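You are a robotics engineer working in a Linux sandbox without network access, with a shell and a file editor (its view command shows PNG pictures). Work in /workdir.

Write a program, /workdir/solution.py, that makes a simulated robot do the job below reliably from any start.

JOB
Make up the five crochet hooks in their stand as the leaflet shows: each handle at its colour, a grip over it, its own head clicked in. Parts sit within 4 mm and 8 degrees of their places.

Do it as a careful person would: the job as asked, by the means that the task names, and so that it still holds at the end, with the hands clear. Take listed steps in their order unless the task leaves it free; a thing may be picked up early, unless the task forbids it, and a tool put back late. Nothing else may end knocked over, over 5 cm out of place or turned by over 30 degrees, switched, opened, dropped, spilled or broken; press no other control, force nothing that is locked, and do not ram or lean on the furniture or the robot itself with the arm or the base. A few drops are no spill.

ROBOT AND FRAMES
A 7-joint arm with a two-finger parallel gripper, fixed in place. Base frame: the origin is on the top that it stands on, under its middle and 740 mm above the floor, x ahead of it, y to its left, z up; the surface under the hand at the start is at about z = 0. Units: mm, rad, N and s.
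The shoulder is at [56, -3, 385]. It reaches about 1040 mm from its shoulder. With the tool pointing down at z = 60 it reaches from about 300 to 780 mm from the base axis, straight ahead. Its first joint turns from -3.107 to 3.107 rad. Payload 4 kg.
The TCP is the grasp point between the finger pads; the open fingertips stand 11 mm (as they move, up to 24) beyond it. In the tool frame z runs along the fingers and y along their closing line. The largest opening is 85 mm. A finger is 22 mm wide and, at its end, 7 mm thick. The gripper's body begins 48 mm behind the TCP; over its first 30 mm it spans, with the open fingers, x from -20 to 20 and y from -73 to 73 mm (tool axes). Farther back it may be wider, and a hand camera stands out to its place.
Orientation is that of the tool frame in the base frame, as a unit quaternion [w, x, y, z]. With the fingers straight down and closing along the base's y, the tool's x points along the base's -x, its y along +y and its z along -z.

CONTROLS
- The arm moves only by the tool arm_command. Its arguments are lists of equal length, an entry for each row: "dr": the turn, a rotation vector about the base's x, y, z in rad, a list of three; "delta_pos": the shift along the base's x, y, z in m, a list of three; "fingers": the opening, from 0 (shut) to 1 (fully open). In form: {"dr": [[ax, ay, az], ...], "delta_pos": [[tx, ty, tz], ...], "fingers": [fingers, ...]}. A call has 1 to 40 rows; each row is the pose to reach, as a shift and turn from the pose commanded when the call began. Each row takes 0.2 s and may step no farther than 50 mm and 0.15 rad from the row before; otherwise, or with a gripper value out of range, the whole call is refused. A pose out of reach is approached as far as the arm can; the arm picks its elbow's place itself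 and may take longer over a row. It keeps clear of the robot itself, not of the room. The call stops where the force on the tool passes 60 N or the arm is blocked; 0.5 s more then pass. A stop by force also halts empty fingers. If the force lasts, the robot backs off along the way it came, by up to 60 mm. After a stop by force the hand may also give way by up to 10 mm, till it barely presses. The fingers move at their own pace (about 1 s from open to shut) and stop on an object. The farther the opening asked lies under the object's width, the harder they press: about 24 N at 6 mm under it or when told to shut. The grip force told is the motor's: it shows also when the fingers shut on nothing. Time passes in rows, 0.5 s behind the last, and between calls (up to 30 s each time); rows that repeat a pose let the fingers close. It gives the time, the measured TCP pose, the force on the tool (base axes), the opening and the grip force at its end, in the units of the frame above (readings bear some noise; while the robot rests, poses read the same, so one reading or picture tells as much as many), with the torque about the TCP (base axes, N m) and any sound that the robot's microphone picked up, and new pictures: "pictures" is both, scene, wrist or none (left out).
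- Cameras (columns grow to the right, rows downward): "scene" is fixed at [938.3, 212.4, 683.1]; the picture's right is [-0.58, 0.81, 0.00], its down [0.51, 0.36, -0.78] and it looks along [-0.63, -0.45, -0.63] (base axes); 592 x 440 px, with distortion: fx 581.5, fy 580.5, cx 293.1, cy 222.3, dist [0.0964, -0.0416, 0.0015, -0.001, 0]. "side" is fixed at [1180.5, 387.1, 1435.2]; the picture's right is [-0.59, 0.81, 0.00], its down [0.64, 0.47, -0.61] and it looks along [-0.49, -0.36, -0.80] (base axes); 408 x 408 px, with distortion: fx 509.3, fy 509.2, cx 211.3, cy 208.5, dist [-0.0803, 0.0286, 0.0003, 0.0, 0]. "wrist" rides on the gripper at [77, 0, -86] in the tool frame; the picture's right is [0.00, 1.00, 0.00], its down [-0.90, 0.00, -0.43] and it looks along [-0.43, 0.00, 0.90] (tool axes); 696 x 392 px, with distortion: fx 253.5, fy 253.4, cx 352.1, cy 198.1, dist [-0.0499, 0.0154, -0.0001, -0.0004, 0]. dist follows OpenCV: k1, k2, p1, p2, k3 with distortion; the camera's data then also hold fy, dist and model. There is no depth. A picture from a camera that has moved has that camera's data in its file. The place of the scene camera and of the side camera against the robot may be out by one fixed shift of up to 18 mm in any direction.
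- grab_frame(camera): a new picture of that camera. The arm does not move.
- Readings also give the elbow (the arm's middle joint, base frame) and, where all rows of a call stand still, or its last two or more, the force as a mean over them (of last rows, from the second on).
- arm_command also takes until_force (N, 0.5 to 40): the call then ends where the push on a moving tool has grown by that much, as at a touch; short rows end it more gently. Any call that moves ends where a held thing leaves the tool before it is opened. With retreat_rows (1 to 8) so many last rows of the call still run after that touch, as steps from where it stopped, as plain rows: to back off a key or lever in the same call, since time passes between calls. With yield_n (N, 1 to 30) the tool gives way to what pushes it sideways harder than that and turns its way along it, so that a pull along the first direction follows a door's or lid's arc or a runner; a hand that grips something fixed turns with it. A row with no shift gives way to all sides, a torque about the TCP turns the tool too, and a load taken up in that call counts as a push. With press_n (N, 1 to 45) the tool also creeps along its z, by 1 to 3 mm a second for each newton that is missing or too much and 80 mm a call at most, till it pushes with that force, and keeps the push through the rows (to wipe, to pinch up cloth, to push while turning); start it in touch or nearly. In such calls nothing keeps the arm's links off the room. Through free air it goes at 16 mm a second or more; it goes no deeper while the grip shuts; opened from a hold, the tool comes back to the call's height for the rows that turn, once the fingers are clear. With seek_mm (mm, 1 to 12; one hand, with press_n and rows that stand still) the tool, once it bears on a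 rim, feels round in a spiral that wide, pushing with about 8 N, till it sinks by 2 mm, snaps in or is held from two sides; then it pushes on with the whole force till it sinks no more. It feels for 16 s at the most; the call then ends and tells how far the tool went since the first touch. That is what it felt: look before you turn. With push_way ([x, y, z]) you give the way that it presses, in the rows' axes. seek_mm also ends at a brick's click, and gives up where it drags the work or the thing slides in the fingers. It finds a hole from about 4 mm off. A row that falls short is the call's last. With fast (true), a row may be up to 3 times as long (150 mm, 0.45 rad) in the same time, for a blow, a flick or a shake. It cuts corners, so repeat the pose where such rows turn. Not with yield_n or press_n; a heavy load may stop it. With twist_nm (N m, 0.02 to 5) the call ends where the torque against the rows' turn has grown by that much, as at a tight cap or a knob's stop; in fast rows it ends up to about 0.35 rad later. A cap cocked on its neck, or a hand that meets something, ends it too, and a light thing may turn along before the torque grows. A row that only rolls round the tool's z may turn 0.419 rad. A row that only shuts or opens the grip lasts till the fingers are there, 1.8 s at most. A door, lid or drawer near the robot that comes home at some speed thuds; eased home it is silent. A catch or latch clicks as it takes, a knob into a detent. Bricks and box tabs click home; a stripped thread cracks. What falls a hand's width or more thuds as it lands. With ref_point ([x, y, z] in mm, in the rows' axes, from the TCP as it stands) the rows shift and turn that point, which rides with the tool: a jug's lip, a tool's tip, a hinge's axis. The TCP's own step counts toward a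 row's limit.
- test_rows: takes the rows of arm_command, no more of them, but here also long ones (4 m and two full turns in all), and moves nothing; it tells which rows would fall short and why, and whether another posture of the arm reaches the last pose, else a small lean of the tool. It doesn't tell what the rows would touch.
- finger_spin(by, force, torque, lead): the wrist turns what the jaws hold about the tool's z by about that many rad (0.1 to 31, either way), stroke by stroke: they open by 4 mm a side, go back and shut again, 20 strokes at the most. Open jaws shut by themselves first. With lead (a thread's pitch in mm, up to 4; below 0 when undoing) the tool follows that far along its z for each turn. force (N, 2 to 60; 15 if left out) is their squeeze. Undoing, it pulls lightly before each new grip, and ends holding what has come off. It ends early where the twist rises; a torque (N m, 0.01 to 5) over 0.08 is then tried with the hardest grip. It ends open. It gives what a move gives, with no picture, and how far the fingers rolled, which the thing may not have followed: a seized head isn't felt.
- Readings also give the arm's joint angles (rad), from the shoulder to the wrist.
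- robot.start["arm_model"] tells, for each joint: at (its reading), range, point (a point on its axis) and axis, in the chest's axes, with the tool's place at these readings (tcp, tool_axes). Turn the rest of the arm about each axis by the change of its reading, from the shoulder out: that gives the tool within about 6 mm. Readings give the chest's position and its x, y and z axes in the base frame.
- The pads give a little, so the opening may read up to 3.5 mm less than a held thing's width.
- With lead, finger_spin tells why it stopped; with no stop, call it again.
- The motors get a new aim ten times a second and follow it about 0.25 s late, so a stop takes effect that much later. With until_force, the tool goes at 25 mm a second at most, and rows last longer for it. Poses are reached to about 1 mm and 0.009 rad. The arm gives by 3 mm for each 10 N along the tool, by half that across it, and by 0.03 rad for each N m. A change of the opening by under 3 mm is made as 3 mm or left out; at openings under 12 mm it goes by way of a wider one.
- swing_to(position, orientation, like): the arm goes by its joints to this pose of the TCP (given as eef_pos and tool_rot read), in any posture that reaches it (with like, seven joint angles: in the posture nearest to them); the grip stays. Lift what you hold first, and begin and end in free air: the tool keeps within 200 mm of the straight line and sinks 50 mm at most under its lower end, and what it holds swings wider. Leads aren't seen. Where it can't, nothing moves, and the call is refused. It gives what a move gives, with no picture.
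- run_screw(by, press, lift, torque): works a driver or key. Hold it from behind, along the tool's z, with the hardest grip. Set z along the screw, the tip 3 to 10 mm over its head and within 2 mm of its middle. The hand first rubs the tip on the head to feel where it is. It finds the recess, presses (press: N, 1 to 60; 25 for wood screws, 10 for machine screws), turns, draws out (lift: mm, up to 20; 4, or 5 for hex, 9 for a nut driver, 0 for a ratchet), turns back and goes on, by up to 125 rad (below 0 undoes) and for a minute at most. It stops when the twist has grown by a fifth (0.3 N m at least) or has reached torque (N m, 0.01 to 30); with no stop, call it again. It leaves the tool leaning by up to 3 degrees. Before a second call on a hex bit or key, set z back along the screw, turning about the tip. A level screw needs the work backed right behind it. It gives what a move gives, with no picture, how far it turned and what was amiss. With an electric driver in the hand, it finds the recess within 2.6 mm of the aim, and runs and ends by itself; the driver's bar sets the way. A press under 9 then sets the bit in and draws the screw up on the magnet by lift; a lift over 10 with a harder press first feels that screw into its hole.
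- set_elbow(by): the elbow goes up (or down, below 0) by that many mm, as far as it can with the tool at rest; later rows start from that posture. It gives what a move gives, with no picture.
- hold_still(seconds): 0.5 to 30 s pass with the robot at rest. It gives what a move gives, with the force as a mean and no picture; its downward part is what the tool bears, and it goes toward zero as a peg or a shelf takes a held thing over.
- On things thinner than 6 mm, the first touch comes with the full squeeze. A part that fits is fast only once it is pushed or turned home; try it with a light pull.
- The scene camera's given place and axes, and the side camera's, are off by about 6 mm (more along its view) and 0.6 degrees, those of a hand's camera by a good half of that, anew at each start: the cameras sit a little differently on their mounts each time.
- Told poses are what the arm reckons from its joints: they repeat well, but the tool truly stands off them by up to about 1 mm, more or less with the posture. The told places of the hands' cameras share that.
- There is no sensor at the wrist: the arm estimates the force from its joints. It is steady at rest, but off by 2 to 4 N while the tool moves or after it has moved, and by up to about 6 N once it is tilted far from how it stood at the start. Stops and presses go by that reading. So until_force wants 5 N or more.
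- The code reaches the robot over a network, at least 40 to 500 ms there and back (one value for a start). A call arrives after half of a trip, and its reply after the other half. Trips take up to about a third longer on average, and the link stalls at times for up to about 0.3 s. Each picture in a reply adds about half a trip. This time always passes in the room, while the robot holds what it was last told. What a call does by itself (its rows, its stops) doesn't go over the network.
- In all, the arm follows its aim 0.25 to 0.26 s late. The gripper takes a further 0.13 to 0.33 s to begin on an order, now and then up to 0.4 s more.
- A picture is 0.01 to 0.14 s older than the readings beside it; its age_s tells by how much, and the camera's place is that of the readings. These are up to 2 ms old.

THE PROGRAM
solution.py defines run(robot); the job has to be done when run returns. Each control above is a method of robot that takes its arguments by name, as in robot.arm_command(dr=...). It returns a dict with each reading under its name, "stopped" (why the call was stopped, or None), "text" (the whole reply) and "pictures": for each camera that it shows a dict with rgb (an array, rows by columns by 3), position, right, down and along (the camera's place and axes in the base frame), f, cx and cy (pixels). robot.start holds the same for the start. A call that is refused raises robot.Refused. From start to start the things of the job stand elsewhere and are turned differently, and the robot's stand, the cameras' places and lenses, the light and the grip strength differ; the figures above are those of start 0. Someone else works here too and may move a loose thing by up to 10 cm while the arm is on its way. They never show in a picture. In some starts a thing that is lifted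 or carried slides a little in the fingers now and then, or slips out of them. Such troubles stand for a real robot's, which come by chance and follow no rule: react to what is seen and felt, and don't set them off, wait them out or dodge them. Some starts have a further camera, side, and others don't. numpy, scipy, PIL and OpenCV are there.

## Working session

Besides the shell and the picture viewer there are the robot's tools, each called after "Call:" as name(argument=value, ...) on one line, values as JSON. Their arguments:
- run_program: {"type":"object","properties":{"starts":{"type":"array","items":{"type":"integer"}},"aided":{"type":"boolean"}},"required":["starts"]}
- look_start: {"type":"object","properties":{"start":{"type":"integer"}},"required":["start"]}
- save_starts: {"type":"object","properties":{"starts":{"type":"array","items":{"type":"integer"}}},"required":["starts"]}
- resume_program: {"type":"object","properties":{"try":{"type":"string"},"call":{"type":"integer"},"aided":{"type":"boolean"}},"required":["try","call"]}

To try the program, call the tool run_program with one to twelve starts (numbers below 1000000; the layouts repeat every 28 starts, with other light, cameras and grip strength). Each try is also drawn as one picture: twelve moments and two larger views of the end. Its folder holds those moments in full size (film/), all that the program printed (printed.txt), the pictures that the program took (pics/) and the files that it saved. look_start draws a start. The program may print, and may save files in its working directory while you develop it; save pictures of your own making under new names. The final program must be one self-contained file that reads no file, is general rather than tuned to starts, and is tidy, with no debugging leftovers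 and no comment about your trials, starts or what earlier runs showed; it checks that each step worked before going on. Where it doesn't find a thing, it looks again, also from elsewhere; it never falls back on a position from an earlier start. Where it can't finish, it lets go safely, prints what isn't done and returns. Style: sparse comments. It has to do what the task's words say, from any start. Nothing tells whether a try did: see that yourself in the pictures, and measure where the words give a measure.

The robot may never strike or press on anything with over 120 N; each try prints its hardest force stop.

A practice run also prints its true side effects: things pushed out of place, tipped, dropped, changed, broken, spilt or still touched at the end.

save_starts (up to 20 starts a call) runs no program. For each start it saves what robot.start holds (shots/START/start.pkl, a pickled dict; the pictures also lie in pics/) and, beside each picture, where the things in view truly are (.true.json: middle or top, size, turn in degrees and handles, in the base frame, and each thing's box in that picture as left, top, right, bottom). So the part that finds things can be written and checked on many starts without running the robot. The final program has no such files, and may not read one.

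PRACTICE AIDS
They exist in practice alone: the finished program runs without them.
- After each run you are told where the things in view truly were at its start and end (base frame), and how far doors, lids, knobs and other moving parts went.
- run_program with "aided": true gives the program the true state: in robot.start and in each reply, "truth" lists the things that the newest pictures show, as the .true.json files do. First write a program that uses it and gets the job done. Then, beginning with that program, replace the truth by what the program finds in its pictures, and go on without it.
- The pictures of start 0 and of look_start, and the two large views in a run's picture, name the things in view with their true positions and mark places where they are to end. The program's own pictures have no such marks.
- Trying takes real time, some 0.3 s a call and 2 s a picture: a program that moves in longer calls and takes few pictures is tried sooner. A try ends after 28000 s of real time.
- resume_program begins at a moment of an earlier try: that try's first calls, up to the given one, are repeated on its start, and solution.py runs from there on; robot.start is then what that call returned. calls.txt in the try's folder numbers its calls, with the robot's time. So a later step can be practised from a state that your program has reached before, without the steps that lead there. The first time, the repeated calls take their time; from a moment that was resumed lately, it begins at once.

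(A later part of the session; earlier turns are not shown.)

```bash
cd /workdir; wc -l src/*.py; cat src/a_base.py
```

```text
  281 src/a_base.py
  471 src/b_see.py
  169 src/c_move.py
  714 src/d_job.py
   31 src/dev.py
 1666 total
"""Makes up five crochet hooks in their stand: handles, then grips, then heads."""
import copy
import itertools

import cv2
import numpy as np
from scipy.ndimage import maximum_filter1d, uniform_filter1d
from scipy.optimize import least_squares
from scipy.spatial import ConvexHull
from scipy.spatial.transform import Rotation

# Lengths are in mm and angles in rad. Colours are in the order of the stand's labels.
COLOURS = ("green", "red", "blue", "purple", "yellow")
UP = np.array([0.0, 0.0, 1.0])


def turn(vector):
    return Rotation.from_rotvec(vector).as_matrix()


def about(axis, angle):
    """Rotation matrices about x, y or z (0, 1, 2) for an array of angles."""
    return turn(np.asarray(angle, float).reshape(-1, 1) * np.eye(3)[axis]).reshape(np.shape(angle) + (3, 3))


def tool_frame(heading, tilt):
    """The camera looks toward heading; a positive tilt lowers the camera's side."""
    return about(2, heading) @ about(1, np.pi - np.asarray(tilt))


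def wrap(angle):
    return (angle + np.pi) % (2 * np.pi) - np.pi


def at(xy, z):
    return np.array([xy[0], xy[1], z], float)


def level_distance(a, b):
    return np.hypot(a[0] - b[0], a[1] - b[1])


def unit(v):
    return v / np.maximum(np.linalg.norm(v, axis=-1, keepdims=True), 1e-9)


def ramp(value, low, high):
    return np.clip((value - low) / (high - low), 0, 1)


def grid(*axes):
    return np.stack(np.meshgrid(*axes, indexing="ij"), -1).reshape(-1, len(axes))


def span(half, step):
    return np.arange(-round(half / step), round(half / step) + 1) * float(step)


def carry(pose, points):
    """Points of a thing's own frame in the base frame, for a pose (x, y, yaw) or an array of them."""
    pose = np.asarray(pose, float)
    return np.asarray(points, float) @ about(2, -pose[..., 2]) + (pose * (1, 1, 0))[..., None, :]


def block(x, y, yaw, half_u, half_v, top):
    return carry((x, y, yaw), grid([-half_u, half_u], [-half_v, half_v], [0, top]))


# ---------------------------------------------------------------- the hand

CAMERA_AT = np.array([76.8, 0.0, -86.6])
CAMERA_AXES = np.array([[0, 1, 0], [-0.9028, 0, -0.4301], [-0.4301, 0, 0.9028]])


def tip_reach(gap):
    """How far the fingertips stand beyond the TCP."""
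    return np.sqrt(57.5 ** 2 - (gap / 2 - 5.7) ** 2) - 33.0


def finger_links(gap):
    """Each link of a finger: its ends in the tool's y and z, its radius and its half width."""
    h, e = gap / 2, tip_reach(gap)
    drive = 0.68 - 0.8 * gap / 85
    inner, outer = (h + 7.5, e - 44.5), (h + 25.5, e - 51)
    knuckle = (30.6 + 31.7 * np.cos(drive), -83.5 + 31.7 * np.sin(drive))
    return [((h + 4, e - 4), (h + 4, e - 34), 4, 11), ((h + 9, e - 22), (h + 10, e - 40), 5.5, 8),
            (inner, outer, 6.5, 13.5), ((13.2, -77.5), inner, 6.5, 19.5),
            (outer, knuckle, 6.5, 13.5), (knuckle, (30.6, -83.5), 7, 13.5)]


def hand_solids(gap):
    """The parts of the hand that its own camera sees, each as the corners of a convex solid."""
    ring = np.exp(1j * np.pi / 4 * (np.arange(8) + 0.5)) * 1.06
    solids = [np.array(list(itertools.product((-20, 20), (-22, 22), (-80, -62))), float),
              np.array([(40 * c.real, 40 * c.imag, z) for c in ring for z in (-76, -100)])]
    for side in (-1, 1):
        h, e = gap / 2, tip_reach(gap)
        solids.append(np.array(list(itertools.product((-11, 11), (side * h, side * (h + 7.5)), (e, e - 38)))))
        for a, b, r, w in finger_links(gap)[1:]:
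            solids.append(np.array([(x, side * (y + r * c.real), z + r * c.imag)
                                    for y, z in (a, b) for c in ring for x in (-w, w)]))
    return solids


def hand_balls(gap, play=0):
    """Balls (x, y, z, radius) in the tool frame that fill the hand, its camera and the wrist.

    With play, they fill the fingers' way as these open that much farther.
    """
    balls = []
    for opening in np.linspace(gap, gap + play, int(np.ceil(play / 18)) + 1):
        links = finger_links(opening)
        links[0] = (np.subtract(links[0][0], (0, 6)),) + links[0][1:]  # the grasp itself keeps the very tips clear
        for (a, b, r, w), side in itertools.product(links, (-1, 1)):
            count = int(np.hypot(*np.subtract(a, b)) / (1.5 * r)) + 2
            for (y, z), x in itertools.product(np.linspace(a, b, count), np.linspace(r - w, w - r, 2 + (w > 2 * r))):
                balls.append((x, side * y, z, r))
    balls += [(x, y, -68, 12) for x in (-9, 9) for y in (-15, 0, 15)]
    balls += [(0, 0, z, 42) for z in (-105, -130)] + [(0, 0, z, 50) for z in range(-165, -330, -35)]
    balls += [(82 + 0.9 * s, y, -96 + 0.43 * s, 18) for s in (-7, 7) for y in (-7, 7)]
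    balls += [(55, 0, -115, 18), (-42, 0, -122, 26)] + [(60, y, -168, 26) for y in (-25, 25)]
    return np.array(balls, float)


# ---------------------------------------------------------------- the arm

class Kinematics:
    def __init__(self, start):
        model, chest = start["arm_model"], np.array(start["chest position"])
        self.rest, self.limits = np.array(model["at"]), np.array(model["range"])
        self.points, self.axes = np.array(model["point"]) + chest, unit(np.array(model["axis"]))
        self.tcp, self.frame = np.array(model["tcp"]) + chest, np.array(model["tool_axes"]).T
        self.shoulder = at(self.points[0], self.points[1][2])
        self.upper, self.fore, self.hand = (np.linalg.norm(a - b) for a, b in (
            self.points[[1, 3]], self.points[[3, 5]], (self.points[5], self.tcp)))

    def bearing(self, p):
        return np.arctan2(p[1] - self.shoulder[1], p[0] - self.shoulder[0])

    def forward(self, q):
        frame, shift = np.eye(3), np.zeros(3)
        for point, axis, angle in zip(self.points, self.axes, q - self.rest):
            step = turn(axis * angle)
            shift, frame = shift + frame @ (point - step @ point), frame @ step
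        return frame @ self.tcp + shift, frame @ self.frame

    def inverse(self, p, frame, flip=False):
        """Joint angles with the elbow up, and their least margin to a limit, for arrays of poses."""
        wrist = p - self.hand * frame[..., 2] - self.shoulder
        r, d = np.hypot(wrist[..., 0], wrist[..., 1]), np.linalg.norm(wrist, axis=-1)
        a, b = self.upper, self.fore
        q1 = np.arctan2(wrist[..., 1], wrist[..., 0])
        q2 = np.arctan2(r, wrist[..., 2]) - np.arccos(np.clip((a * a + d * d - b * b) / (2 * a * d), -1, 1))
        q4 = np.arccos(np.clip((d * d - a * a - b * b) / (2 * a * b), -1, 1))
        m = np.swapaxes(about(2, q1) @ about(1, q2 + q4), -1, -2) @ frame @ about(2, np.pi)
        q5, q6 = -np.arctan2(m[..., 1, 2], m[..., 0, 2]), np.arccos(np.clip(m[..., 2, 2], -1, 1))
        q7 = -np.arctan2(m[..., 2, 1], -m[..., 2, 0])
        if flip:
            q5, q6, q7 = wrap(q5 + np.pi), -q6, wrap(q7 + np.pi)
        q = np.stack([q1, q2, 0 * q1, q4, q5, q6, q7], -1)
        margin = np.minimum(q - self.limits[:, 0], self.limits[:, 1] - q).min(-1)
        return q, np.minimum(margin, q4 - 0.22)


# ---------------------------------------------------------------- pictures

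HUES = dict(green=113, red=0, blue=225, purple=265, yellow=43, wood=33)


def sample(image, pixels, outside=0.0):
    flat = np.asarray(pixels, np.float32).reshape(-1, 2)
    padded = np.resize(flat, (len(flat) // 1024 + 1, 1024, 2)) if len(flat) else np.zeros((1, 1, 2), np.float32)
    values = cv2.remap(image, padded, None, cv2.INTER_LINEAR, borderValue=(outside,) * 3)
    return values.reshape((-1,) + image.shape[2:])[:len(flat)].reshape(pixels.shape[:-1] + image.shape[2:])


class View:
    """A picture with its camera. fix corrects the camera's told place (mm) and axes (rad)."""

    def __init__(self, picture, fix=np.zeros(6), gap=None):
        self.rgb = np.asarray(picture["rgb"], np.float32)
        self.light = (self.rgb / 255) ** 2.2
        u, _, vt = np.linalg.svd(np.array([picture[k] for k in ("right", "down", "along")], float))
        self.told_axes, self.told_place = u @ vt, np.array(picture["position"], float)
        self.focal = np.array([picture["f"], picture.get("fy", picture["f"])])
        self.centre = np.array([picture["cx"], picture["cy"]])
        self.dist = np.array(picture.get("dist", np.zeros(5)), float)
        self.gap, self.cache = gap, {}
        self.refit(fix)

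    def refit(self, fix):
        self.axes = turn(fix[3:]) @ self.told_axes
        self.place = self.told_place + fix[:3] @ self.told_axes
        self.cache.pop("hand", None)
        return self

    def project(self, points):
        local = (points - self.place) @ self.axes.T
        depth = np.maximum(local[..., 2], 1.0)
        x, y = local[..., 0] / depth, local[..., 1] / depth
        r2 = np.minimum(x * x + y * y, 1.5 * np.sum((self.centre / self.focal) ** 2))
        k1, k2, p1, p2, k3 = self.dist
        scale = 1 + r2 * (k1 + r2 * (k2 + r2 * k3))
        bent = np.stack([x * scale + 2 * p1 * x * y + p2 * (r2 + 2 * x * x),
                         y * scale + 2 * p2 * x * y + p1 * (r2 + 2 * y * y)], -1)
        return bent * self.focal + self.centre

    def on_plane(self, pixels, z):
        matrix = np.array([[self.focal[0], 0, self.centre[0]], [0, self.focal[1], self.centre[1]], [0, 0, 1]])
        flat = cv2.undistortPoints(np.array(pixels, float).reshape(-1, 1, 2), matrix, self.dist)[:, 0]
        rays = np.c_[flat, np.ones(len(flat))] @ self.axes
        return self.place + rays * (z - self.place[2]) / np.minimum(rays[:, 2:], -1e-3)

    def tool(self):
        """The tool's pose, from the told pose of the camera that rides on it."""
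        frame = self.told_axes.T @ CAMERA_AXES
        return self.told_place - frame @ CAMERA_AT, frame

    def imagined(self, p, frame, fix, gap):
        """The hand's camera as it would stand at another pose of the tool."""
        view = copy.copy(self)
        view.told_axes, view.told_place, view.cache, view.gap = CAMERA_AXES @ frame.T, p + frame @ CAMERA_AT, {}, gap
        return view.refit(fix)

    def paint(self, mask, points, grow=0):
        points = points[(points - self.place) @ self.axes[2] > 5]
        if len(points) < 3:
            return
        outline = cv2.convexHull(np.clip(self.project(points) * 16, -3e4, 3e4).astype(np.int32))
        cv2.fillConvexPoly(mask, outline, 1, shift=4)
        if grow:
            cv2.polylines(mask, [outline], True, 1, 2 * grow, shift=4)

    def may_hide(self, solid, point):
        """Whether a convex solid stands before a point rather than behind it."""
        planes = ConvexHull(solid).equations
        return planes[np.argmax(planes @ np.r_[point, 1])] @ np.r_[self.place, 1] < 0

    def masked(self, solids, grow):
        mask = np.zeros(self.rgb.shape[:2], np.float32)
        for solid in solids:
            self.paint(mask, solid, grow)
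        return mask

    def hand_mask(self):
        if "hand" not in self.cache:
            tcp, frame = self.tool()
            self.cache["hand"] = self.masked([] if self.gap is None else [
                solid @ frame.T + tcp for solid in hand_solids(self.gap)], 2)
        return self.cache["hand"]

    def colours(self):
        """Hue, saturation and brightness, all against the grey of the top."""
        if "hsv" not in self.cache:
            rgb = cv2.GaussianBlur(self.rgb, (0, 0), 0.6)
            some = rgb[::4, ::4].reshape(-1, 3)
            grey = some[(some.min(1) > np.maximum(70, 0.78 * some.max(1))) & (some.max(1) < 252)]
            grey = np.vstack([grey, np.full(3, 180, np.float32)])
            r, g, b = cv2.split(rgb / np.median(grey / grey.mean(1, keepdims=True), 0))
            high, low = np.maximum(np.maximum(r, g), b), np.minimum(np.minimum(r, g), b)
            hue = np.degrees(np.arctan2(1.732 * (g - b), 2 * r - g - b))
            self.cache["hsv"] = hue, (high - low) / (high + 10), (high + 4) / np.median(grey)
        return self.cache["hsv"]

    def tint(self, name):
        """How well each pixel fits a colour, from 0 to 1."""
        if name not in self.cache:
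            hue, saturation, brightness = self.colours()
            if name == "black":
                fit = ramp(np.log(brightness), np.log(0.52), np.log(0.24)) * ramp(saturation, 0.38, 0.22)
            elif name == "deep":
                fit = ramp(np.log(brightness), np.log(0.6), np.log(0.06))
            elif name == "ink":
                fit = ramp(saturation, 0.13, 0.3)
            else:
                fit = ramp(abs((hue - HUES[name] + 180) % 360 - 180), 24, 12)
                fit *= ramp(saturation, *((0.52, 0.68) if name == "yellow" else (0.14, 0.36)))
                if name == "wood":
                    fit *= ramp(saturation, 0.72, 0.6)
            self.cache[name] = fit.astype(np.float32)
        return self.cache[name]
```

```bash
cd /workdir; cat src/b_see.py
```

```text
# ---------------------------------------------------------------- fitting outlines to edges
# An outline is an array of marks. Each mark is a point, a point a hair farther along, and one a hair outside.

HAIR = 0.1


def marks(points, along, outward):
    points = np.asarray(points, float)
    return np.stack([points, points + HAIR * np.asarray(along), points + HAIR * np.asarray(outward)], 1)


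def facing(pixels):
    """The outward normals of marks that are given as pixels."""
    normals = unit(pixels[:, 1] - pixels[:, 0])[:, ::-1] * (1, -1)
    return normals * np.sign(np.sum(normals * (pixels[:, 2] - pixels[:, 0]), 1, keepdims=True))


def snap(view, pixels, tint, hidden, reach):
    """For each mark the nearby edge where the tint ends: its pixel, the normal, and a weight from 0 to 1."""
    normals, steps = facing(pixels), span(reach + 2, 0.5)
    line = pixels[:, :1] + normals[:, None] * steps[:, None]
    light, inside = sample(view.light, line), sample(tint, line)
    change = np.linalg.norm(light[:, 6:-2] - light[:, 2:-6] + light[:, 5:-3] - light[:, 3:-5], axis=2)
    contrast = np.linalg.norm(np.sqrt(light[:, 7:-1]) - np.sqrt(light[:, 1:-7]), axis=2)
    gate = ramp(inside[:, :-8] - inside[:, 8:], 0.05, 0.35)
    gate *= sample(hidden, line[:, 2:-6], 1.0) + sample(hidden, line[:, 6:-2], 1.0) == 0
    gate[:, 1:-1] *= (change[:, 1:-1] >= change[:, :-2]) & (change[:, 1:-1] >= change[:, 2:])
    worth = np.sqrt(contrast) * gate * np.exp(-0.5 * (steps[4:-4] / (0.8 * reach)) ** 2)
    rows, best = np.arange(len(line)), worth[:, 1:-1].argmax(1) + 1
    before, top, after = (change[rows, best + k] for k in (-1, 0, 1))
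    offset = steps[4:-4][best] + 0.25 * (after - before) / np.maximum(2 * top - before - after, 1e-6)
    weight = gate[rows, best] * ramp(contrast[rows, best], 0.02, 0.2)
    return pixels[:, 0] + normals * np.clip(offset, -reach, reach)[:, None], normals, weight


def settle(sights, guess, spread, reaches, home=None):
    """Moves the unknowns until outlines lie on edges; gives them, and the share of open marks that found one.

    sights(unknowns) lists (view, outline, tint, hidden, draw), where draw(unknowns, points) gives pixels.
    """
    x, spread = np.array(guess, float), np.array(spread, float)
    home = x.copy() if home is None else home
    for reach in reaches:
        matches, count = [], 0
        for view, outline, tint, hidden, draw in sights(x):
            if len(outline):
                pixels = draw(x, outline)
                edge, normals, weight = snap(view, pixels, tint, hidden, reach)
                count += np.sum(sample(hidden, pixels[:, 0], 1.0) == 0)
                matches.append([draw] + [a[weight > 0] for a in (outline[:, 0], edge, normals, weight)])
        weights = np.concatenate([m[4] for m in matches] + [np.zeros(0)])
        if not len(weights):
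            return x, 0.0

        def errors(x):
            return np.concatenate([np.sum((draw(x, points) - edge) * normals, 1)
                                   for draw, points, edge, normals, _ in matches])

        error = errors(x)
        slopes = np.stack([errors(x + nudge) - error for nudge in np.diag(0.01 * spread)], 1) * 100
        step = np.zeros(len(x))
        for _ in range(6):
            trust = weights / (1 + ((error + slopes @ step) / (0.3 * reach)) ** 2)
            step = -np.linalg.solve(slopes.T * trust @ slopes + np.eye(len(x)),
                                    slopes.T @ (trust * error) + (x - home) / spread)
        x = x + step * spread
    return x, np.sum((abs(errors(x)) < 0.9) * np.minimum(3 * weights, 1)) / max(count, 10)


# ---------------------------------------------------------------- the stand

STAND, PITCH, RACK_TOP = np.array([135.0, 36.0, 34.0]), 52.0, 22.0
HOLES = np.array([(PITCH * k, 0, STAND[2]) for k in range(-2, 3)])
LABELS, LABEL = HOLES - (0, 24.0, 0), np.array([18.0, 9.0])
LABEL_RIM = np.r_[grid([-12, -4, 4, 12], [-7, 7], [0]), grid([-14, 14], [0], [0])]


def rectangle(middle, half, step, sides=((1, 0), (-1, 0), (0, 1), (0, -1))):
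    outline = [np.zeros((0, 3, 3))]
    for out in np.array([(u, v, 0) for u, v in sides], float):
        along, size = np.cross(UP, out), at(half, 0)
        shares = span(abs(along) @ size - 0.5 * step - 1, step)[:, None]
        outline.append(marks(middle + out * size + shares * along, along, out))
    return np.concatenate(outline)


def stand_score(view, poses, hidden):
    """How much the picture looks like the stand at each pose, from about 0 to 1."""
    def mean(name, points):
        pixels = view.project(carry(poses, points))
        shown = 1 - sample(hidden, pixels, 1.0)
        return (np.sum(sample(view.tint(name), pixels) * shown, -1) + 0.2) / (shown.sum(-1) + 1)

    labels = np.array([mean(colour, LABEL_RIM + label) for colour, label in zip(COLOURS, LABELS)])
    wood = np.r_[grid(span(130, 26), [14, 28], [STAND[2]]), grid(span(130, 52), [-24.5], [STAND[2]]) + (26, 0, 0)]
    return labels.mean(0) * (0.4 + 0.6 * mean("wood", wood[abs(wood[:, 0]) < 131]))


def labels_seen(view, pose, hidden):
    """The share of the labels that is in sight, and the share of that which has its colour."""
    pixels = view.project(carry(pose, (LABELS[:, None] + LABEL_RIM).reshape(-1, 3))).reshape(5, -1, 2)
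    shown = 1 - sample(hidden, pixels, 1.0)
    tints = [sample(view.tint(colour), p) for colour, p in zip(COLOURS, pixels)]
    return shown.mean(), np.sum(tints * shown) / (shown.sum() + 1)


def find_stand(view, hidden, guesses=()):
    """The stand's likeliest pose in one picture, and its score."""
    spots = []
    for k, colour in enumerate(COLOURS[:4]):
        mask = cv2.morphologyEx(np.uint8(view.tint(colour) * (1 - hidden) > 0.4), cv2.MORPH_CLOSE, np.ones((3, 3)))
        _, _, stats, middles = cv2.connectedComponentsWithStats(mask)
        for blob in np.argsort(-stats[1:, 4])[:25] + 1:
            spots.append((k, view.on_plane(middles[blob], STAND[2])[0]))
    poses = list(guesses)
    for (i, a), (j, b) in itertools.combinations(spots, 2):
        if i < j and abs(np.linalg.norm(b - a) / (PITCH * (j - i)) - 1) < 0.25:
            yaw = np.arctan2(b[1] - a[1], b[0] - a[0])
            poses.append(at((a + b) / 2 - about(2, yaw) @ (LABELS[i] + LABELS[j]) / 2, yaw))
    if not poses:
        return None, 0.0
    poses = np.array(poses)
    for size in (4, 2, 1):
        poses = poses[np.argsort(-stand_score(view, poses, hidden))[:4]]
        poses = (poses[:, None] + grid(span(2, 1), span(2, 1), span(0.02, 0.01)) * size).reshape(-1, 3)
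    scores = stand_score(view, poses, hidden)
    return poses[scores.argmax()], scores.max()


def stand_sights(view, pose, hidden, draw):
    eye = (view.place - at(pose, 0)) @ about(2, pose[2])
    sides = [s for s in ((1, 0), (-1, 0), (0, 1), (0, -1)) if eye[:2] @ s < STAND[:2] @ np.abs(s)]
    labels = np.concatenate([rectangle(label, LABEL, 3) for label in LABELS[:4]])
    wood = view.tint("wood")
    return [(view, rectangle(STAND * UP, STAND - 0.25, 5, sides), wood, hidden, draw), (view, labels, 1 - wood, hidden, draw)]


def fit_stand(views, pose, masks):
    def drawer(view):
        return lambda x, points: view.project(points @ about(2, x[2]).T + at(x, 0))

    def sights(x):
        return [s for view, mask in zip(views, masks) for s in stand_sights(view, x, mask, drawer(view))]

    return settle(sights, pose, (5, 5, 0.05), (6, 4, 3, 2))


def calibrate(views, pose):
    """The hand camera's error on its mount, and the stand's pose, from pictures of the stand from several sides."""
    def drawer(view):
        return lambda x, points: view.refit(x[3:]).project(points @ about(2, x[2]).T + at(x, 0))

    def sights(x):
        return [s for v in views for s in stand_sights(v.refit(x[3:]), x[:3], v.hand_mask(), drawer(v))]

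    spread = np.array([20, 20, 0.1] + [4] * 3 + [0.008] * 3)
    home = np.r_[pose, np.zeros(6)]
    seen = []
    for view in views:
        rough, score = find_stand(view.refit(np.zeros(6)), view.hand_mask(), [pose])
        if score > 0.3:
            seen.append((drawer(view), view.project(carry(rough, LABELS[1:4]))))

    def errors(x):
        return np.concatenate([(draw(x, LABELS[1:4]) - pixels).ravel() for draw, pixels in seen] + [(x - home) / spread])

    x = least_squares(errors, home, x_scale=spread, loss="soft_l1").x
    x, share = settle(sights, x, spread, (5, 4, 3, 2, 2), home)
    for view in views:
        view.refit(x[3:])
    return x[3:], x[:3], share


# ---------------------------------------------------------------- the parts
# A profile lists (height over the foot, radius) for the length that has the part's own colour. bore is the radius
# of the opening in the top, and seams are the heights of other edges that run round the part.

SHAPES = dict(
    handle=dict(profile=[(18.3, 8), (46, 8), (46.3, 5.5), (85, 5.5), (85.8, 4.9)], bore=3.75, seams=(2.7, 46)),
    grip=dict(profile=[(0, 9.9), (0.8, 10.7), (38.2, 10.7), (39, 9.9)], bore=6.3, seams=()),
    head=dict(profile=[(11.8, 7.8), (27.3, 7.8), (33, 1.5)], bore=0, seams=(27,)),
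)
# Each part as plain cylinders (from, to, radius), with the head's pin and wire.
BULK = dict(handle=[(0, 46, 8), (46, 86, 5.5)], grip=[(0, 39, 10.8)], head=[(0, 12, 3), (12, 31, 8), (31, 68, 1.5)])


class Part:
    """A round part. Its frame has z along its axis, and a short y if the part is squashed.

    Under the height `sunk` it is hidden in what it stands in.
    """

    def __init__(self, kind, colour, foot, frame=np.eye(3), sunk=-1.0):
        self.kind, self.colour, self.foot, self.frame, self.sunk = kind, colour, np.array(foot, float), frame, sunk
        self.profile, self.bore = np.array(SHAPES[kind]["profile"], float), SHAPES[kind]["bore"]
        self.axis, self.top, self.radius = frame[:, 2], self.profile[-1, 0], self.profile[:, 1].max()
        self.shown = max(sunk, self.profile[0, 0]), self.profile[self.profile[:, 1] > 4][-1, 0]
        self.centre = np.mean(self.shown)
        self.middle, self.stands = self.point(self.centre), self.axis[2] > 0.9

    def __str__(self):
        return "a grip" if self.kind == "grip" else f"the {self.colour} {self.kind}"

    def point(self, height):
        return self.foot + self.axis * height

    def moved(self, shift, frame=np.eye(3)):
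        return Part(self.kind, self.colour, frame @ self.foot + shift, frame @ self.frame, self.sunk)

    def solids(self):
        return [self.placed(np.concatenate([circle(h, radius)[::2, 0] for h in (max(low, self.sunk), high)]))
                for low, high, radius in BULK[self.kind]]

    def balls(self):
        return np.array([(*self.point(h), radius) for low, high, radius in BULK[self.kind]
                         for h in np.linspace(low, high, int((high - low) / 10) + 2)])

    def posts(self):
        if self.axis[2] > 0.98:
            return [(*self.point(high)[:2], radius, self.point(high)[2]) for _, high, radius in BULK[self.kind]]
        return [(x, y, radius, z + radius) for x, y, z, radius in self.balls()]

    def nudged(self, x):
        """The part shifted by x[:3] and turned by x[3:] about its middle, all in its own axes."""
        spin = turn(self.frame @ (x[3], x[4], 0))
        return self.moved(self.middle + self.frame @ x[:3] - spin @ self.middle, spin)

    def pointing(self, axis):
        """The part turned about its middle to lie along an axis."""
        return Part(self.kind, self.colour, self.middle - self.centre * axis, upright(axis))

    def placed(self, points):
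        return points @ self.frame.T + self.foot

    def covers(self, points, eye):
        """Whether the lines of sight through points pass through the part; all in its own axes."""
        line = points[:, None] + unit(points - eye)[:, None] * (span(9.5, 0.1) * abs(span(9.5, 0.1)))[:, None]
        radius = np.interp(line[..., 2], *self.profile.T, left=0, right=0) * (line[..., 2] > self.sunk)
        return (np.hypot(line[..., 0], line[..., 1]) < radius).any(1)

    def outline(self, view):
        """The marks of its silhouette in a picture, in its own axes."""
        eye = np.linalg.solve(self.frame, view.place - self.foot)
        toward, found = np.arctan2(eye[1], eye[0]), []
        for (h0, r0), (h1, r1) in zip(self.profile, self.profile[1:]):
            if h1 - h0 > 2:
                slope, heights = (r1 - r0) / (h1 - h0), np.arange(h0 + 1, h1, 2.0)[:, None]
                touch = (r0 + slope * (eye[2] - h0)) / max(np.hypot(*eye[:2]), 1e-6)
                for side in (-1, 1) if abs(touch) < 1 else ():
                    out = about(2, toward + side * np.arccos(touch))[:, 0]
                    found.append(marks(out * (r0 + slope * (heights - h0)) + heights * UP, UP + slope * out, out))
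        found = np.concatenate(found + [circle(h, r) for h, r in self.profile])
        found = found[found[:, 0, 2] > self.sunk + 0.5]
        return found[~self.covers(found[:, 2], eye)]

    def sights(self, view, hidden, draw):
        sights = [(view, self.outline(view), view.tint(self.colour), hidden, draw)]
        if self.bore and unit(view.place - self.point(self.top)) @ self.axis > 0.5:
            sights.append((view, circle(self.top, self.bore), view.tint("deep"), hidden, draw))
        return sights


def circle(height, radius):
    out = about(2, np.linspace(0, 2 * np.pi, int(3 * radius) + 6, endpoint=False))[..., 0]
    return marks(out * radius + height * UP, np.cross(UP, out), out)


def fit_part(part, views, masks, spread, reaches=(4, 3, 2, 2)):
    """The part moved onto its edges in the pictures, and the share of its outline that was found."""
    def drawer(view):
        return lambda x, points: view.project(part.nudged(x).placed(points))

    def sights(x):
        return [s for view, mask in zip(views, masks) for s in part.nudged(x).sights(view, mask, drawer(view))]

    x, share = settle(sights, np.zeros(5), spread, reaches)
    return part.nudged(x), share


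def directions(rise, yaw):
    return (about(2, yaw) @ about(1, -rise))[..., 0]


def along_wire(head, views, masks):
    """A fallen head, turned to where the pictures show its wire as a thin line."""
    rise, yaw = grid(np.arange(-12, 32) * 0.05, np.arange(0, 2 * np.pi, 0.025)).T
    axes, score = directions(rise, yaw), -0.3 * np.minimum(abs(rise), 1.9 - rise)
    wire = head.middle + axes[:, None] * np.arange(16, 45, 2.0)[:, None]
    for view, mask in zip(views, masks):
        aside = 2.5 * unit(np.cross(axes, head.middle - view.place))[:, None]
        left, line, right = (sample(view.rgb, view.project(wire + k * aside)).mean(-1) for k in (-1, 0, 1))
        ridge = (abs(2 * line - left - right) - abs(left - right)) / (line + 20)
        score = score + np.mean(ramp(ridge, 0.03, 0.3) * (1 - sample(mask, view.project(wire), 1.0)), 1)
    return head.pointing(axes[score.argmax()])


def fit_fallen(part, views, masks):
    """Like fit_part, for a part that may lie in any way. It is taken to rest flat or upright where that fits."""
    def fit(guess, spread):
        found, share = fit_part(guess, views, masks, spread, (8, 6, 4, 3, 2, 2))
        return found, share * max(best_shift(found, views, masks, 0)[1], 0)

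    def best(fits):
        return max(fits, key=lambda f: f[1])

    if part.kind == "head":
        for turning in (0.3, 0.01):
            part = along_wire(fit(part, (3, 3, 3, turning, turning))[0], views, masks)
        part, score = fit(part, (3, 3, 3, 0.001, 0.001))
    else:
        axes = directions(*grid(np.arange(0, 1.6, 0.26), np.arange(0, 2 * np.pi, 0.26)).T)
        guesses = [part] + candidates(part, part.middle + grid(*[span(20, 4)] * 3), axes, views, masks, 1)
        part, score = best(fit(guess.pointing(way * guess.axis), (3, 3, 3, 0.2, 0.2)) for guess in guesses for way in (1, -1))
        part = part.pointing(-part.axis) if part.kind == "grip" and part.axis[2] < 0 else part
    if abs(part.axis[2]) > 0.9:
        rested, rested_score = fit(part.pointing(UP * np.sign(part.axis[2])), (3, 3, 3, 0.001, 0.001))
    else:
        drop = min(np.array([0, RACK_TOP, STAND[2]]) + part.radius - part.middle[2], key=abs)
        flat = part.pointing(unit(at(part.axis, 0))).moved(drop * UP)
        rested, rested_score = fit(flat, (0.05, 3, 3, 0.001 if part.kind == "head" else 0.1, 0.0002))
    log("fallen %.2f rested %.2f" % (score, rested_score), part.middle, part.axis)  # DEV
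    return best([(rested, rested_score), (part, 0.85 * score)])


def slide_scores(held, view, slides):
    """How well a held part's ends and seams meet the edges in the picture along its middle, for each slide."""
    part = held.moved(*view.tool())
    sight = part.middle - view.place
    across, turns = part.frame[:, 1], span(0.45, 0.002)
    aside = np.array([-3.5, -2.5, 2.5, 3.5] if part.kind == "head" else [-1.5, -0.5, 0.5, 1.5])
    line = view.place + turn(turns[:, None] * across) @ sight
    pixels = view.project(line[:, None] + aside[:, None] * across)
    light, tint = (sample(image, pixels).mean(1) for image in (view.light, view.tint(part.colour)))
    change = np.linalg.norm(np.gradient(light, axis=0), axis=1)
    contrast = np.linalg.norm(np.roll(light, -3, 0) ** 0.5 - np.roll(light, 3, 0) ** 0.5, axis=1)
    edge = (change / (maximum_filter1d(change, 11) + 1e-6)) ** 2 * ramp(contrast, 0.015, 0.08)
    tint = uniform_filter1d(tint, 7)
    onset = np.roll(tint, -7) - np.roll(tint, 7)

    def sighted(heights, side):
        radii = np.sqrt(np.maximum(np.interp(heights, *part.profile.T) ** 2 - aside[-2:].mean() ** 2, 0))
        rays = part.point((slides[:, None] + heights)[..., None]) + side * radii[:, None] * part.frame[:, 0] - view.place
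        return np.arctan2(np.cross(sight, rays) @ across, rays @ sight)

    heights = np.minimum(part.profile[:, 0], part.shown[1] + 4)
    corners = np.c_[sighted(heights, 1), sighted(heights, -1)]
    score = (np.interp(corners.min(1), turns, (0.5 + edge) * ramp(onset, 0.05, 0.5))
             + np.interp(corners.max(1), turns, (0.5 + edge) * ramp(-onset, 0.05, 0.5)))
    seams = sighted(np.array(SHAPES[part.kind]["seams"]), -np.sign(sight @ part.frame[:, 0]))
    return score + 0.7 * np.interp(seams, turns, edge).sum(1)


def slide(held, views):
    """How far a held part has slid up along its axis."""
    slides = span(18, 0.25)
    score = np.mean([slide_scores(held, view, slides) for view in views], 0)
    best, steady = np.argmax(score - 0.02 * abs(slides)), score[abs(slides) <= 1].max()
    log("slide", slides[best], "%.2f against %.2f" % (score[best], steady))  # DEV
    return slides[best] if score[best] > max(steady + 0.45 + 0.03 * abs(slides[best]), 1.7) else 0.0


def likeness(part, feet, axes, views, masks):
    """For many places of a part, how much it stands out there in the pictures, from about 0 to 1."""
    heights = np.linspace(part.shown[0] + 2, part.shown[1] - 2, 5)
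    radii = np.interp(heights, *part.profile.T)[:, None]
    middles = feet[:, None] + axes[:, None] * heights[:, None]
    total, weights = 0, 0.02
    for view, mask in zip(views, masks):
        sight = middles[:, 2:3] - view.place
        distance = np.linalg.norm(sight, axis=2, keepdims=True)
        side = unit(np.cross(axes[:, None], sight))
        ahead, margin = unit(np.cross(sight, side)), 1.5 + 2.2 * distance / view.focal[0]
        facing_eye = abs(np.sum(axes[:, None] * sight, 2, keepdims=True)) / distance
        end = ahead * (facing_eye * radii.max() + margin + 2 * np.sqrt(1.0001 - facing_eye ** 2))
        wide = side * (np.maximum(radii, facing_eye ** 8 * radii.max()) + margin)
        groups = (np.concatenate([middles + 0.55 * side * radii, middles - 0.55 * side * radii], 1),
                  np.concatenate([middles[:, ::2] + wide[:, ::2], middles[:, ::2] - wide[:, ::2]]
                                 + [middles[:, :1] - end, middles[:, -1:] + end] * 2, 1))
        means, seen = [], 1
        for points in groups:
            pixels = view.project(points)
            shown = 1 - sample(mask, pixels, 1.0)
            means.append(np.sum(sample(view.tint(part.colour), pixels) * shown, 1) / (shown.sum(1) + 1e-3))
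            seen = seen * shown.mean(1)
        weight = seen * ramp(distance[:, 0, 0], 900, 0) ** 2
        total, weights = total + weight * (means[0] - means[1]), weights + weight
    return total / weights


def best_shift(part, views, masks, radius):
    """The level shift, within a radius, at which a part stands out most, and its likeness there."""
    shifts = grid(span(radius, 1.5), span(radius, 1.5), [0])
    scores = likeness(part, part.foot + shifts, np.tile(part.axis, (len(shifts), 1)), views, masks)
    scores -= 0.004 * np.linalg.norm(shifts, axis=1)
    return shifts[scores.argmax()], scores.max()


def upright(axis, across=None):
    """A frame with z along axis, and y level or as near to `across` as can be."""
    across = np.cross(UP, axis + (1e-6, 0, 0)) if across is None else across
    x = unit(np.cross(across, axis))
    return np.stack([x, np.cross(axis, x), axis], 1)


def candidates(part, middles, axes, views, masks, count):
    """The likeliest few poses of a part, with its middle at one of the points and along one of the axes."""
    fits, shown = 0, 0.1
    for view, mask in zip(views, masks):
        pixels = view.project(middles)
        free = 1 - sample(mask, pixels, 1.0)
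        fits, shown = fits + free * sample(view.tint(part.colour), pixels), shown + free
    middles = middles[fits > 0.35 * shown]
    middles, axes = np.repeat(middles, len(axes), 0), np.tile(axes, (len(middles), 1))
    feet = middles - part.centre * axes
    scores, found = likeness(part, feet, axes, views, masks), []
    while len(found) < count and len(scores) and scores.max() > 0.25:
        k = scores.argmax()
        found.append(Part(part.kind, part.colour, feet[k], upright(axes[k])))
        scores[np.linalg.norm(middles - middles[k], axis=1) < 17] = 0
    return found


# ---------------------------------------------------------------- the leaflet

LEAN, LEAFLET = np.radians(30), (420.0, 300.0)
# The drawn stands of its six panels: (across, up the sheet) of the left and the right end.
DRAWINGS = np.array([[(-197, 204), (-77, 187)], [(-59, 180), (62, 162)], [(75, 180), (195, 162)],
                     [(-193, 47), (-78, 28)], [(-60, 66), (62, 46)], [(75, 65), (197, 65)]], float)


def leaflet_wedge(pose):
    """The leaflet with its prop."""
    u, s = grid(span(LEAFLET[0] / 2, 30), np.arange(0, LEAFLET[1] + 1, 30)).T
    return carry(pose, np.r_[np.c_[u, s * np.sin(LEAN), s * np.cos(LEAN)], np.c_[u, s * 0.65, 0 * s]])


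def leaflet_score(poses, views):
    def on_sheet(drawings, shares, rises):
        u, s = np.concatenate([drawings[:, 0] + k * (drawings[:, 1] - drawings[:, 0]) + (0, rise)
                               for k in shares for rise in rises]).T
        return carry(poses, np.c_[u, s * np.sin(LEAN), s * np.cos(LEAN)])

    ink = on_sheet(DRAWINGS, (0.07, 0.5, 0.93), (-5, 5))
    paper = np.concatenate([on_sheet(DRAWINGS, (0.2, 0.8), (-23,)), on_sheet(DRAWINGS[[0, 5]], (0.2, 0.8), (26,)),
                            on_sheet(DRAWINGS, (-0.06, 1.06), (0,))], 1)
    total = 0
    for view in views:
        means, seen = [], 1
        for points in (ink, paper):
            pixels = view.project(points)
            shown = 1 - sample(view.hand_mask(), pixels, 1.0)
            means.append(np.sum(sample(view.tint("ink"), pixels) * shown, 1) / (shown.sum(1) + 1))
            seen = np.minimum(seen, shown.mean(1))
        total = total + seen * (means[0] - 1.3 * means[1])
    return total


def find_leaflet(views, poses):
    for size in (4, 2, 1):
        poses = poses[np.argsort(-leaflet_score(poses, views))[:10]]
        poses = (poses[:, None] + grid(span(4, 2), span(4, 2), span(0.02, 0.01)) * size).reshape(-1, 3)
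    scores = leaflet_score(poses, views)
    return poses[scores.argmax()], scores.max()


def leaflet_guesses(stand):
    across, back, yaw = grid(span(260, 20), np.arange(50, 300, 14), np.arange(0, 2 * np.pi, 0.11)).T
    c, s = np.cos(yaw), np.sin(yaw)
    return np.c_[stand[0] + c * across - s * back, stand[1] + s * across + c * back, yaw]
```

```bash
cd /workdir; cat src/c_move.py; cat src/dev.py; cat mk.py; cat ed.py
```

```text
# ---------------------------------------------------------------- moving

class Trouble(Exception):
    """A step did not work."""


POINT = np.zeros((1, 4))
ROBOT_POSTS, ROBOT_PLATE = [(60, 0, 52, 460), (-50, 175, 45, 1500)], (15, 45, 0, 106, 172, 101)


class Room:
    """What the hand must keep off: the top, posts (x, y, radius, top), boxes (pose, half sizes, top), the leaflet,
    any wall behind it and whatever stands far to its sides."""

    def __init__(self, posts, boxes, leaflet):
        self.posts, self.boxes, self.leaflet = ROBOT_POSTS + posts, [ROBOT_PLATE] + boxes, leaflet

    def clearance(self, balls, p, frame=np.eye(3), floor=0):
        """The least distance of the balls from all that, for arrays of tool poses."""
        points = (balls[:, :3] @ np.swapaxes(frame, -1, -2) + p[..., None, :]).astype(np.float32)
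        x, y, z = np.moveaxis(points, -1, 0)

        def beyond(aside, above):
            return np.hypot(np.maximum(aside, 0), np.maximum(above, 0)) + np.minimum(np.maximum(aside, above), 0)

        def local(cx, cy, yaw):
            c, s = np.float32(np.cos(yaw)), np.float32(np.sin(yaw))
            return (x - cx) * c + (y - cy) * s, (y - cy) * c - (x - cx) * s

        least = z - floor
        for cx, cy, radius, top in np.array(self.posts, np.float32):
            least = np.minimum(least, beyond(np.hypot(x - cx, y - cy) - radius, z - top))
        for cx, cy, yaw, half_u, half_v, top in np.array(self.boxes, np.float32):
            u, v = local(cx, cy, yaw)
            least = np.minimum(least, beyond(beyond(abs(u) - half_u, abs(v) - half_v), z - top))
        if self.leaflet is not None:
            u, v = local(*np.float32(self.leaflet))
            wedge = np.maximum(np.maximum(z * np.sin(LEAN) - v * np.cos(LEAN), v - 200), z - LEAFLET[1] * np.cos(LEAN))
            aside = abs(u) - LEAFLET[0] / 2
            wall = 200 - 0.45 * np.maximum(aside, 0) - v
            least = np.min([least, beyond(aside, wedge) - 6, wall, beyond(480 - aside, z - 265)], 0)
        return (least - balls[:, 3]).min(-1)


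class Arm:
    """The robot's controls, by absolute poses. p and frame are the pose last commanded."""

    def __init__(self, robot):
        self.robot, self.reply, self.model = robot, robot.start, Kinematics(robot.start)
        self.opening, self.lost_at, self.heard = 85.0, None, ""
        self.resync()

    @property
    def here(self):
        return np.array(self.reply["eef_pos"], float)

    @property
    def joints(self):
        return np.array(self.reply["joint angles"], float)

    @property
    def gap(self):
        return self.reply["finger_gap"]

    def resync(self):
        w, x, y, z = self.reply["tool_rot"]
        self.p, self.frame = self.here, Rotation.from_quat([x, y, z, w]).as_matrix()

    def interrupted(self, p, frame):
        """Notes how a move to a pose ended; tells whether it was only cut short by a change in the grasp."""
        stopped = self.reply["stopped"] or ""
        self.p, self.frame = p, frame
        self.heard += str(self.reply.get("heard") or "")
        if stopped or np.linalg.norm(self.here - p) > 12 + np.linalg.norm(self.reply["force"]):
            self.resync()
        if "left the tool" in stopped:
            self.lost_at = self.here
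        return "left the tool" in stopped

    def rows(self, p, frame, step, rest):
        shift, spin = p - self.p, Rotation.from_matrix(frame @ self.frame.T).as_rotvec()
        count = int(max(np.linalg.norm(shift) / step, np.linalg.norm(spin) / 0.12)) + 1
        shares = np.minimum(np.arange(1, count + rest + 1) / count, 1)[:, None]
        return dict(dr=(shares * spin).tolist(), delta_pos=(shares * shift / 1000).tolist(),
                    fingers=[self.opening / 85] * len(shares))

    def move(self, p=None, frame=None, step=40, rest=0, picture=False, **options):
        """A straight move; tells whether it met something."""
        p = self.p if p is None else np.array(p, float)
        frame = self.frame if frame is None else frame
        for _ in range(3):
            self.reply = self.robot.arm_command(**self.rows(p, frame, step, rest + 2 * picture),
                                                pictures="wrist" if picture else "none", **options)
            trace("move", p.round(1), options, self.reply)  # DEV
            if not self.interrupted(p, frame):
                return bool(self.reply["stopped"])
        return False

    def can_reach(self, p):
        return "fall short" not in self.robot.test_rows(**self.rows(p, self.frame, 40, 0))["text"]

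    def fingers(self, opening):
        self.opening = opening
        self.move()

    def posture(self, p, frame):
        """The joint angles for a pose, with the wrist as it is now where that has room; or None."""
        options = [self.model.inverse(p, frame, flip) for flip in (False, True)]
        options = [(abs(q - self.joints).max() + 3 * (abs(q[4]) > 2) + 10 * max(0, 0.15 - margin), k, q)
                   for k, (q, margin) in enumerate(options) if margin > 0.01]
        return min(options)[2] if options else None

    def swing(self, p, frame, q):
        """Goes straight in the joints, in legs that are short enough for the arm to take."""
        legs = int(abs(q - self.joints)[:6].max() / 0.9) + 1
        stops = [(p, frame, q)] + [(*self.model.forward(q), q) for q in np.linspace(q, self.joints, legs + 1)[1:-1]]
        for _ in range(30):
            p, frame, q = stops[-1]
            x, y, z, w = Rotation.from_matrix(frame).as_quat()
            try:
                self.reply = self.robot.swing_to(position=p.tolist(), orientation=[w, x, y, z], like=q.tolist())
            except self.robot.Refused:
                log("refused", p, self.joints, q)  # DEV
                if abs(q - self.joints).max() < 0.15:
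                    break
                halfway = (q + self.joints) / 2
                stops.append((*self.model.forward(halfway), halfway))
                continue
            trace("swing", p.round(1), q.round(2), self.reply)  # DEV
            if self.interrupted(p, frame):
                continue
            if self.reply["stopped"] or np.linalg.norm(self.here - p) > 12:
                break
            stops.pop()
            if not stops:
                return
        raise Trouble("the arm did not get to where it was sent")

    def travel(self, p, frame, room, balls):
        """Goes to a pose by the joints, rising first as far as it takes for the way to be clear."""
        for floor in np.arange(0, 300, 45) + min(p[2], self.p[2]):
            if self.p[2] < floor - 1:
                self.move(at(self.p, floor))
            goal = at(p, max(p[2], floor))
            then = self.posture(goal, frame)
            if then is None:
                break
            way = np.linspace(self.joints, then, 4 + int(abs(then - self.joints).max() / 0.06))
            free = room.clearance(balls, *map(np.array, zip(*map(self.model.forward, way))))
            if free.min() >= min(18, free[-1] - 1, free[0] - 1 if floor > 280 else max(free[0] - 1, 10)):
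                self.swing(goal, frame, then)
                if goal[2] > p[2]:
                    self.move(p)
                return
        raise Trouble("the arm finds no way there")

    def strain(self, p, frames, rises):
        """What it costs the arm to hold these poses and to go straight up from them; infinite where it can't."""
        best = np.full(len(p), np.inf)
        for flip in (False, True):
            q, margin = self.model.inverse(p + np.array(rises)[:, None, None] * UP, frames, flip)
            margin, bend = margin.min(0), abs(q[..., 5]).min(0)
            swivel = np.ptp(q[..., [4, 6]], axis=0).max(-1)
            cost = (2 * ramp(margin, 0.35, 0.05) ** 2 + 2 * ramp(bend, 0.5, 0.15) ** 2 + swivel
                    + 0.06 * abs(q[-1] - self.joints).max(-1) + 0.5 * ramp(abs(q[0, :, 4]), 1, 2))
            best = np.minimum(best, np.where((margin > 0.05) & (bend > 0.15) & (swivel < 1), cost, np.inf))
        return best
import pickle, time
_LOG = [None]
def log(*a):
    if _LOG[0] is None: _LOG[0] = open('log.txt', 'w')
    with np.printoptions(suppress=True, precision=2, linewidth=200):
        print(*a, file=_LOG[0], flush=True)
def trace(tag, a, b, L):
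    extra = {k: v for k, v in L.items() if not k.startswith('stopped') and k not in ('mean force','text','t','eef_pos','tool_rot','force','ft_torque','finger_gap','gripper_force','joint angles','elbow','chest position','chest axes','truth','pictures',"joints allow a turn about the tool's z of")}
    log('   .', L['t'], tag, a, b if len(b) else '', '->', L['eef_pos'], (L['stopped'] or '')[:200], 'F', L['force'], 'gap', L['finger_gap'], extra or '', 'q', np.round(L['joint angles'], 2))
def keep(name, obj):
    pickle.dump(obj, open(name + '.pkl', 'wb'))
_N = [0]
def keepview(job):
    _N[0] += 1
    r = job.arm.reply
    pickle.dump(dict(pic=dict(r['pictures']['wrist']), gap=r['finger_gap'], fix=job.fix, t=r['t'], stand=job.stand, truth=r.get('truth'),
                     held=job.held and (job.held.kind, job.held.colour, job.held.foot, job.held.frame), fitted=set(job.fitted)), open('view%03d.pkl' % _N[0], 'wb'))
    log('VIEW', _N[0])
_S = [0]
def show(job, view, part, mask, half=50, scale=4):
    _S[0] += 1
    cx, cy = np.clip(np.round(view.project(part.middle)), 0, (696, 392)).astype(int); x0, y0 = cx - half, cy - half
    rgb = 255 * (view.rgb / 255) ** 0.75
    rgb[cv2.morphologyEx(mask, cv2.MORPH_GRADIENT, np.ones((2, 2))) > 0] *= (0.7, 1.2, 1.2)
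    im = cv2.copyMakeBorder(rgb, half, half, half, half, cv2.BORDER_CONSTANT)[cy:cy + 2 * half, cx:cx + 2 * half]
    im = np.clip(cv2.resize(im, None, fx=scale, fy=scale, interpolation=cv2.INTER_CUBIC), 0, 255).astype(np.uint8)
    for _, o, *_ in part.sights(view, mask, None):
        for p in view.project(part.placed(o[:, 0])):
            q = (p - (x0, y0) + 0.5) * scale - 0.5
            if abs(q).max() < 5000: cv2.circle(im, tuple(np.round(q * 16).astype(int).tolist()), 12, (255, 255, 255), -1, cv2.LINE_AA, 4)
    cv2.imwrite('show%03d_v%03d.jpg' % (_S[0], _N[0]), im[..., ::-1])
"""import the concatenated sources as a module"""
import glob,types,sys
def source(dev=True):
    files=sorted(glob.glob('/workdir/src/[a-z]_*.py'))
    parts=[open(f).read() for f in files]
    if dev: parts.insert(1,'\n\n'+open('/workdir/src/dev.py').read())
    s=''.join(parts)
    if not dev: s=''.join(l for l in s.splitlines(True) if not l.rstrip().endswith('# DEV'))
    return s
def load():
    open('/workdir/_all.py','w').write(source())
    import importlib; importlib.invalidate_caches()
    return importlib.import_module('_all')
if __name__=='__main__':
    s=source(dev='final' not in sys.argv)
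    for a in sys.argv[1:]:
        if a.endswith('.py'): s+='\n\n'+open(a).read()
    open('/workdir/solution.py','w').write(s)
def sub(path, a, b):
    s=open(path).read(); assert s.count(a)==1, (s.count(a), a); open(path,'w').write(s.replace(a,b))
def between(path, a, b, new):
    s=open(path).read(); assert s.count(a)==1, (s.count(a), a); i=s.index(a); j=s.index(b,i) if b else len(s); open(path,'w').write(s[:i]+new+s[j:])
a,b,c,d=('/workdir/src/'+n+'.py' for n in ('a_base','b_see','c_move','d_job'))
```

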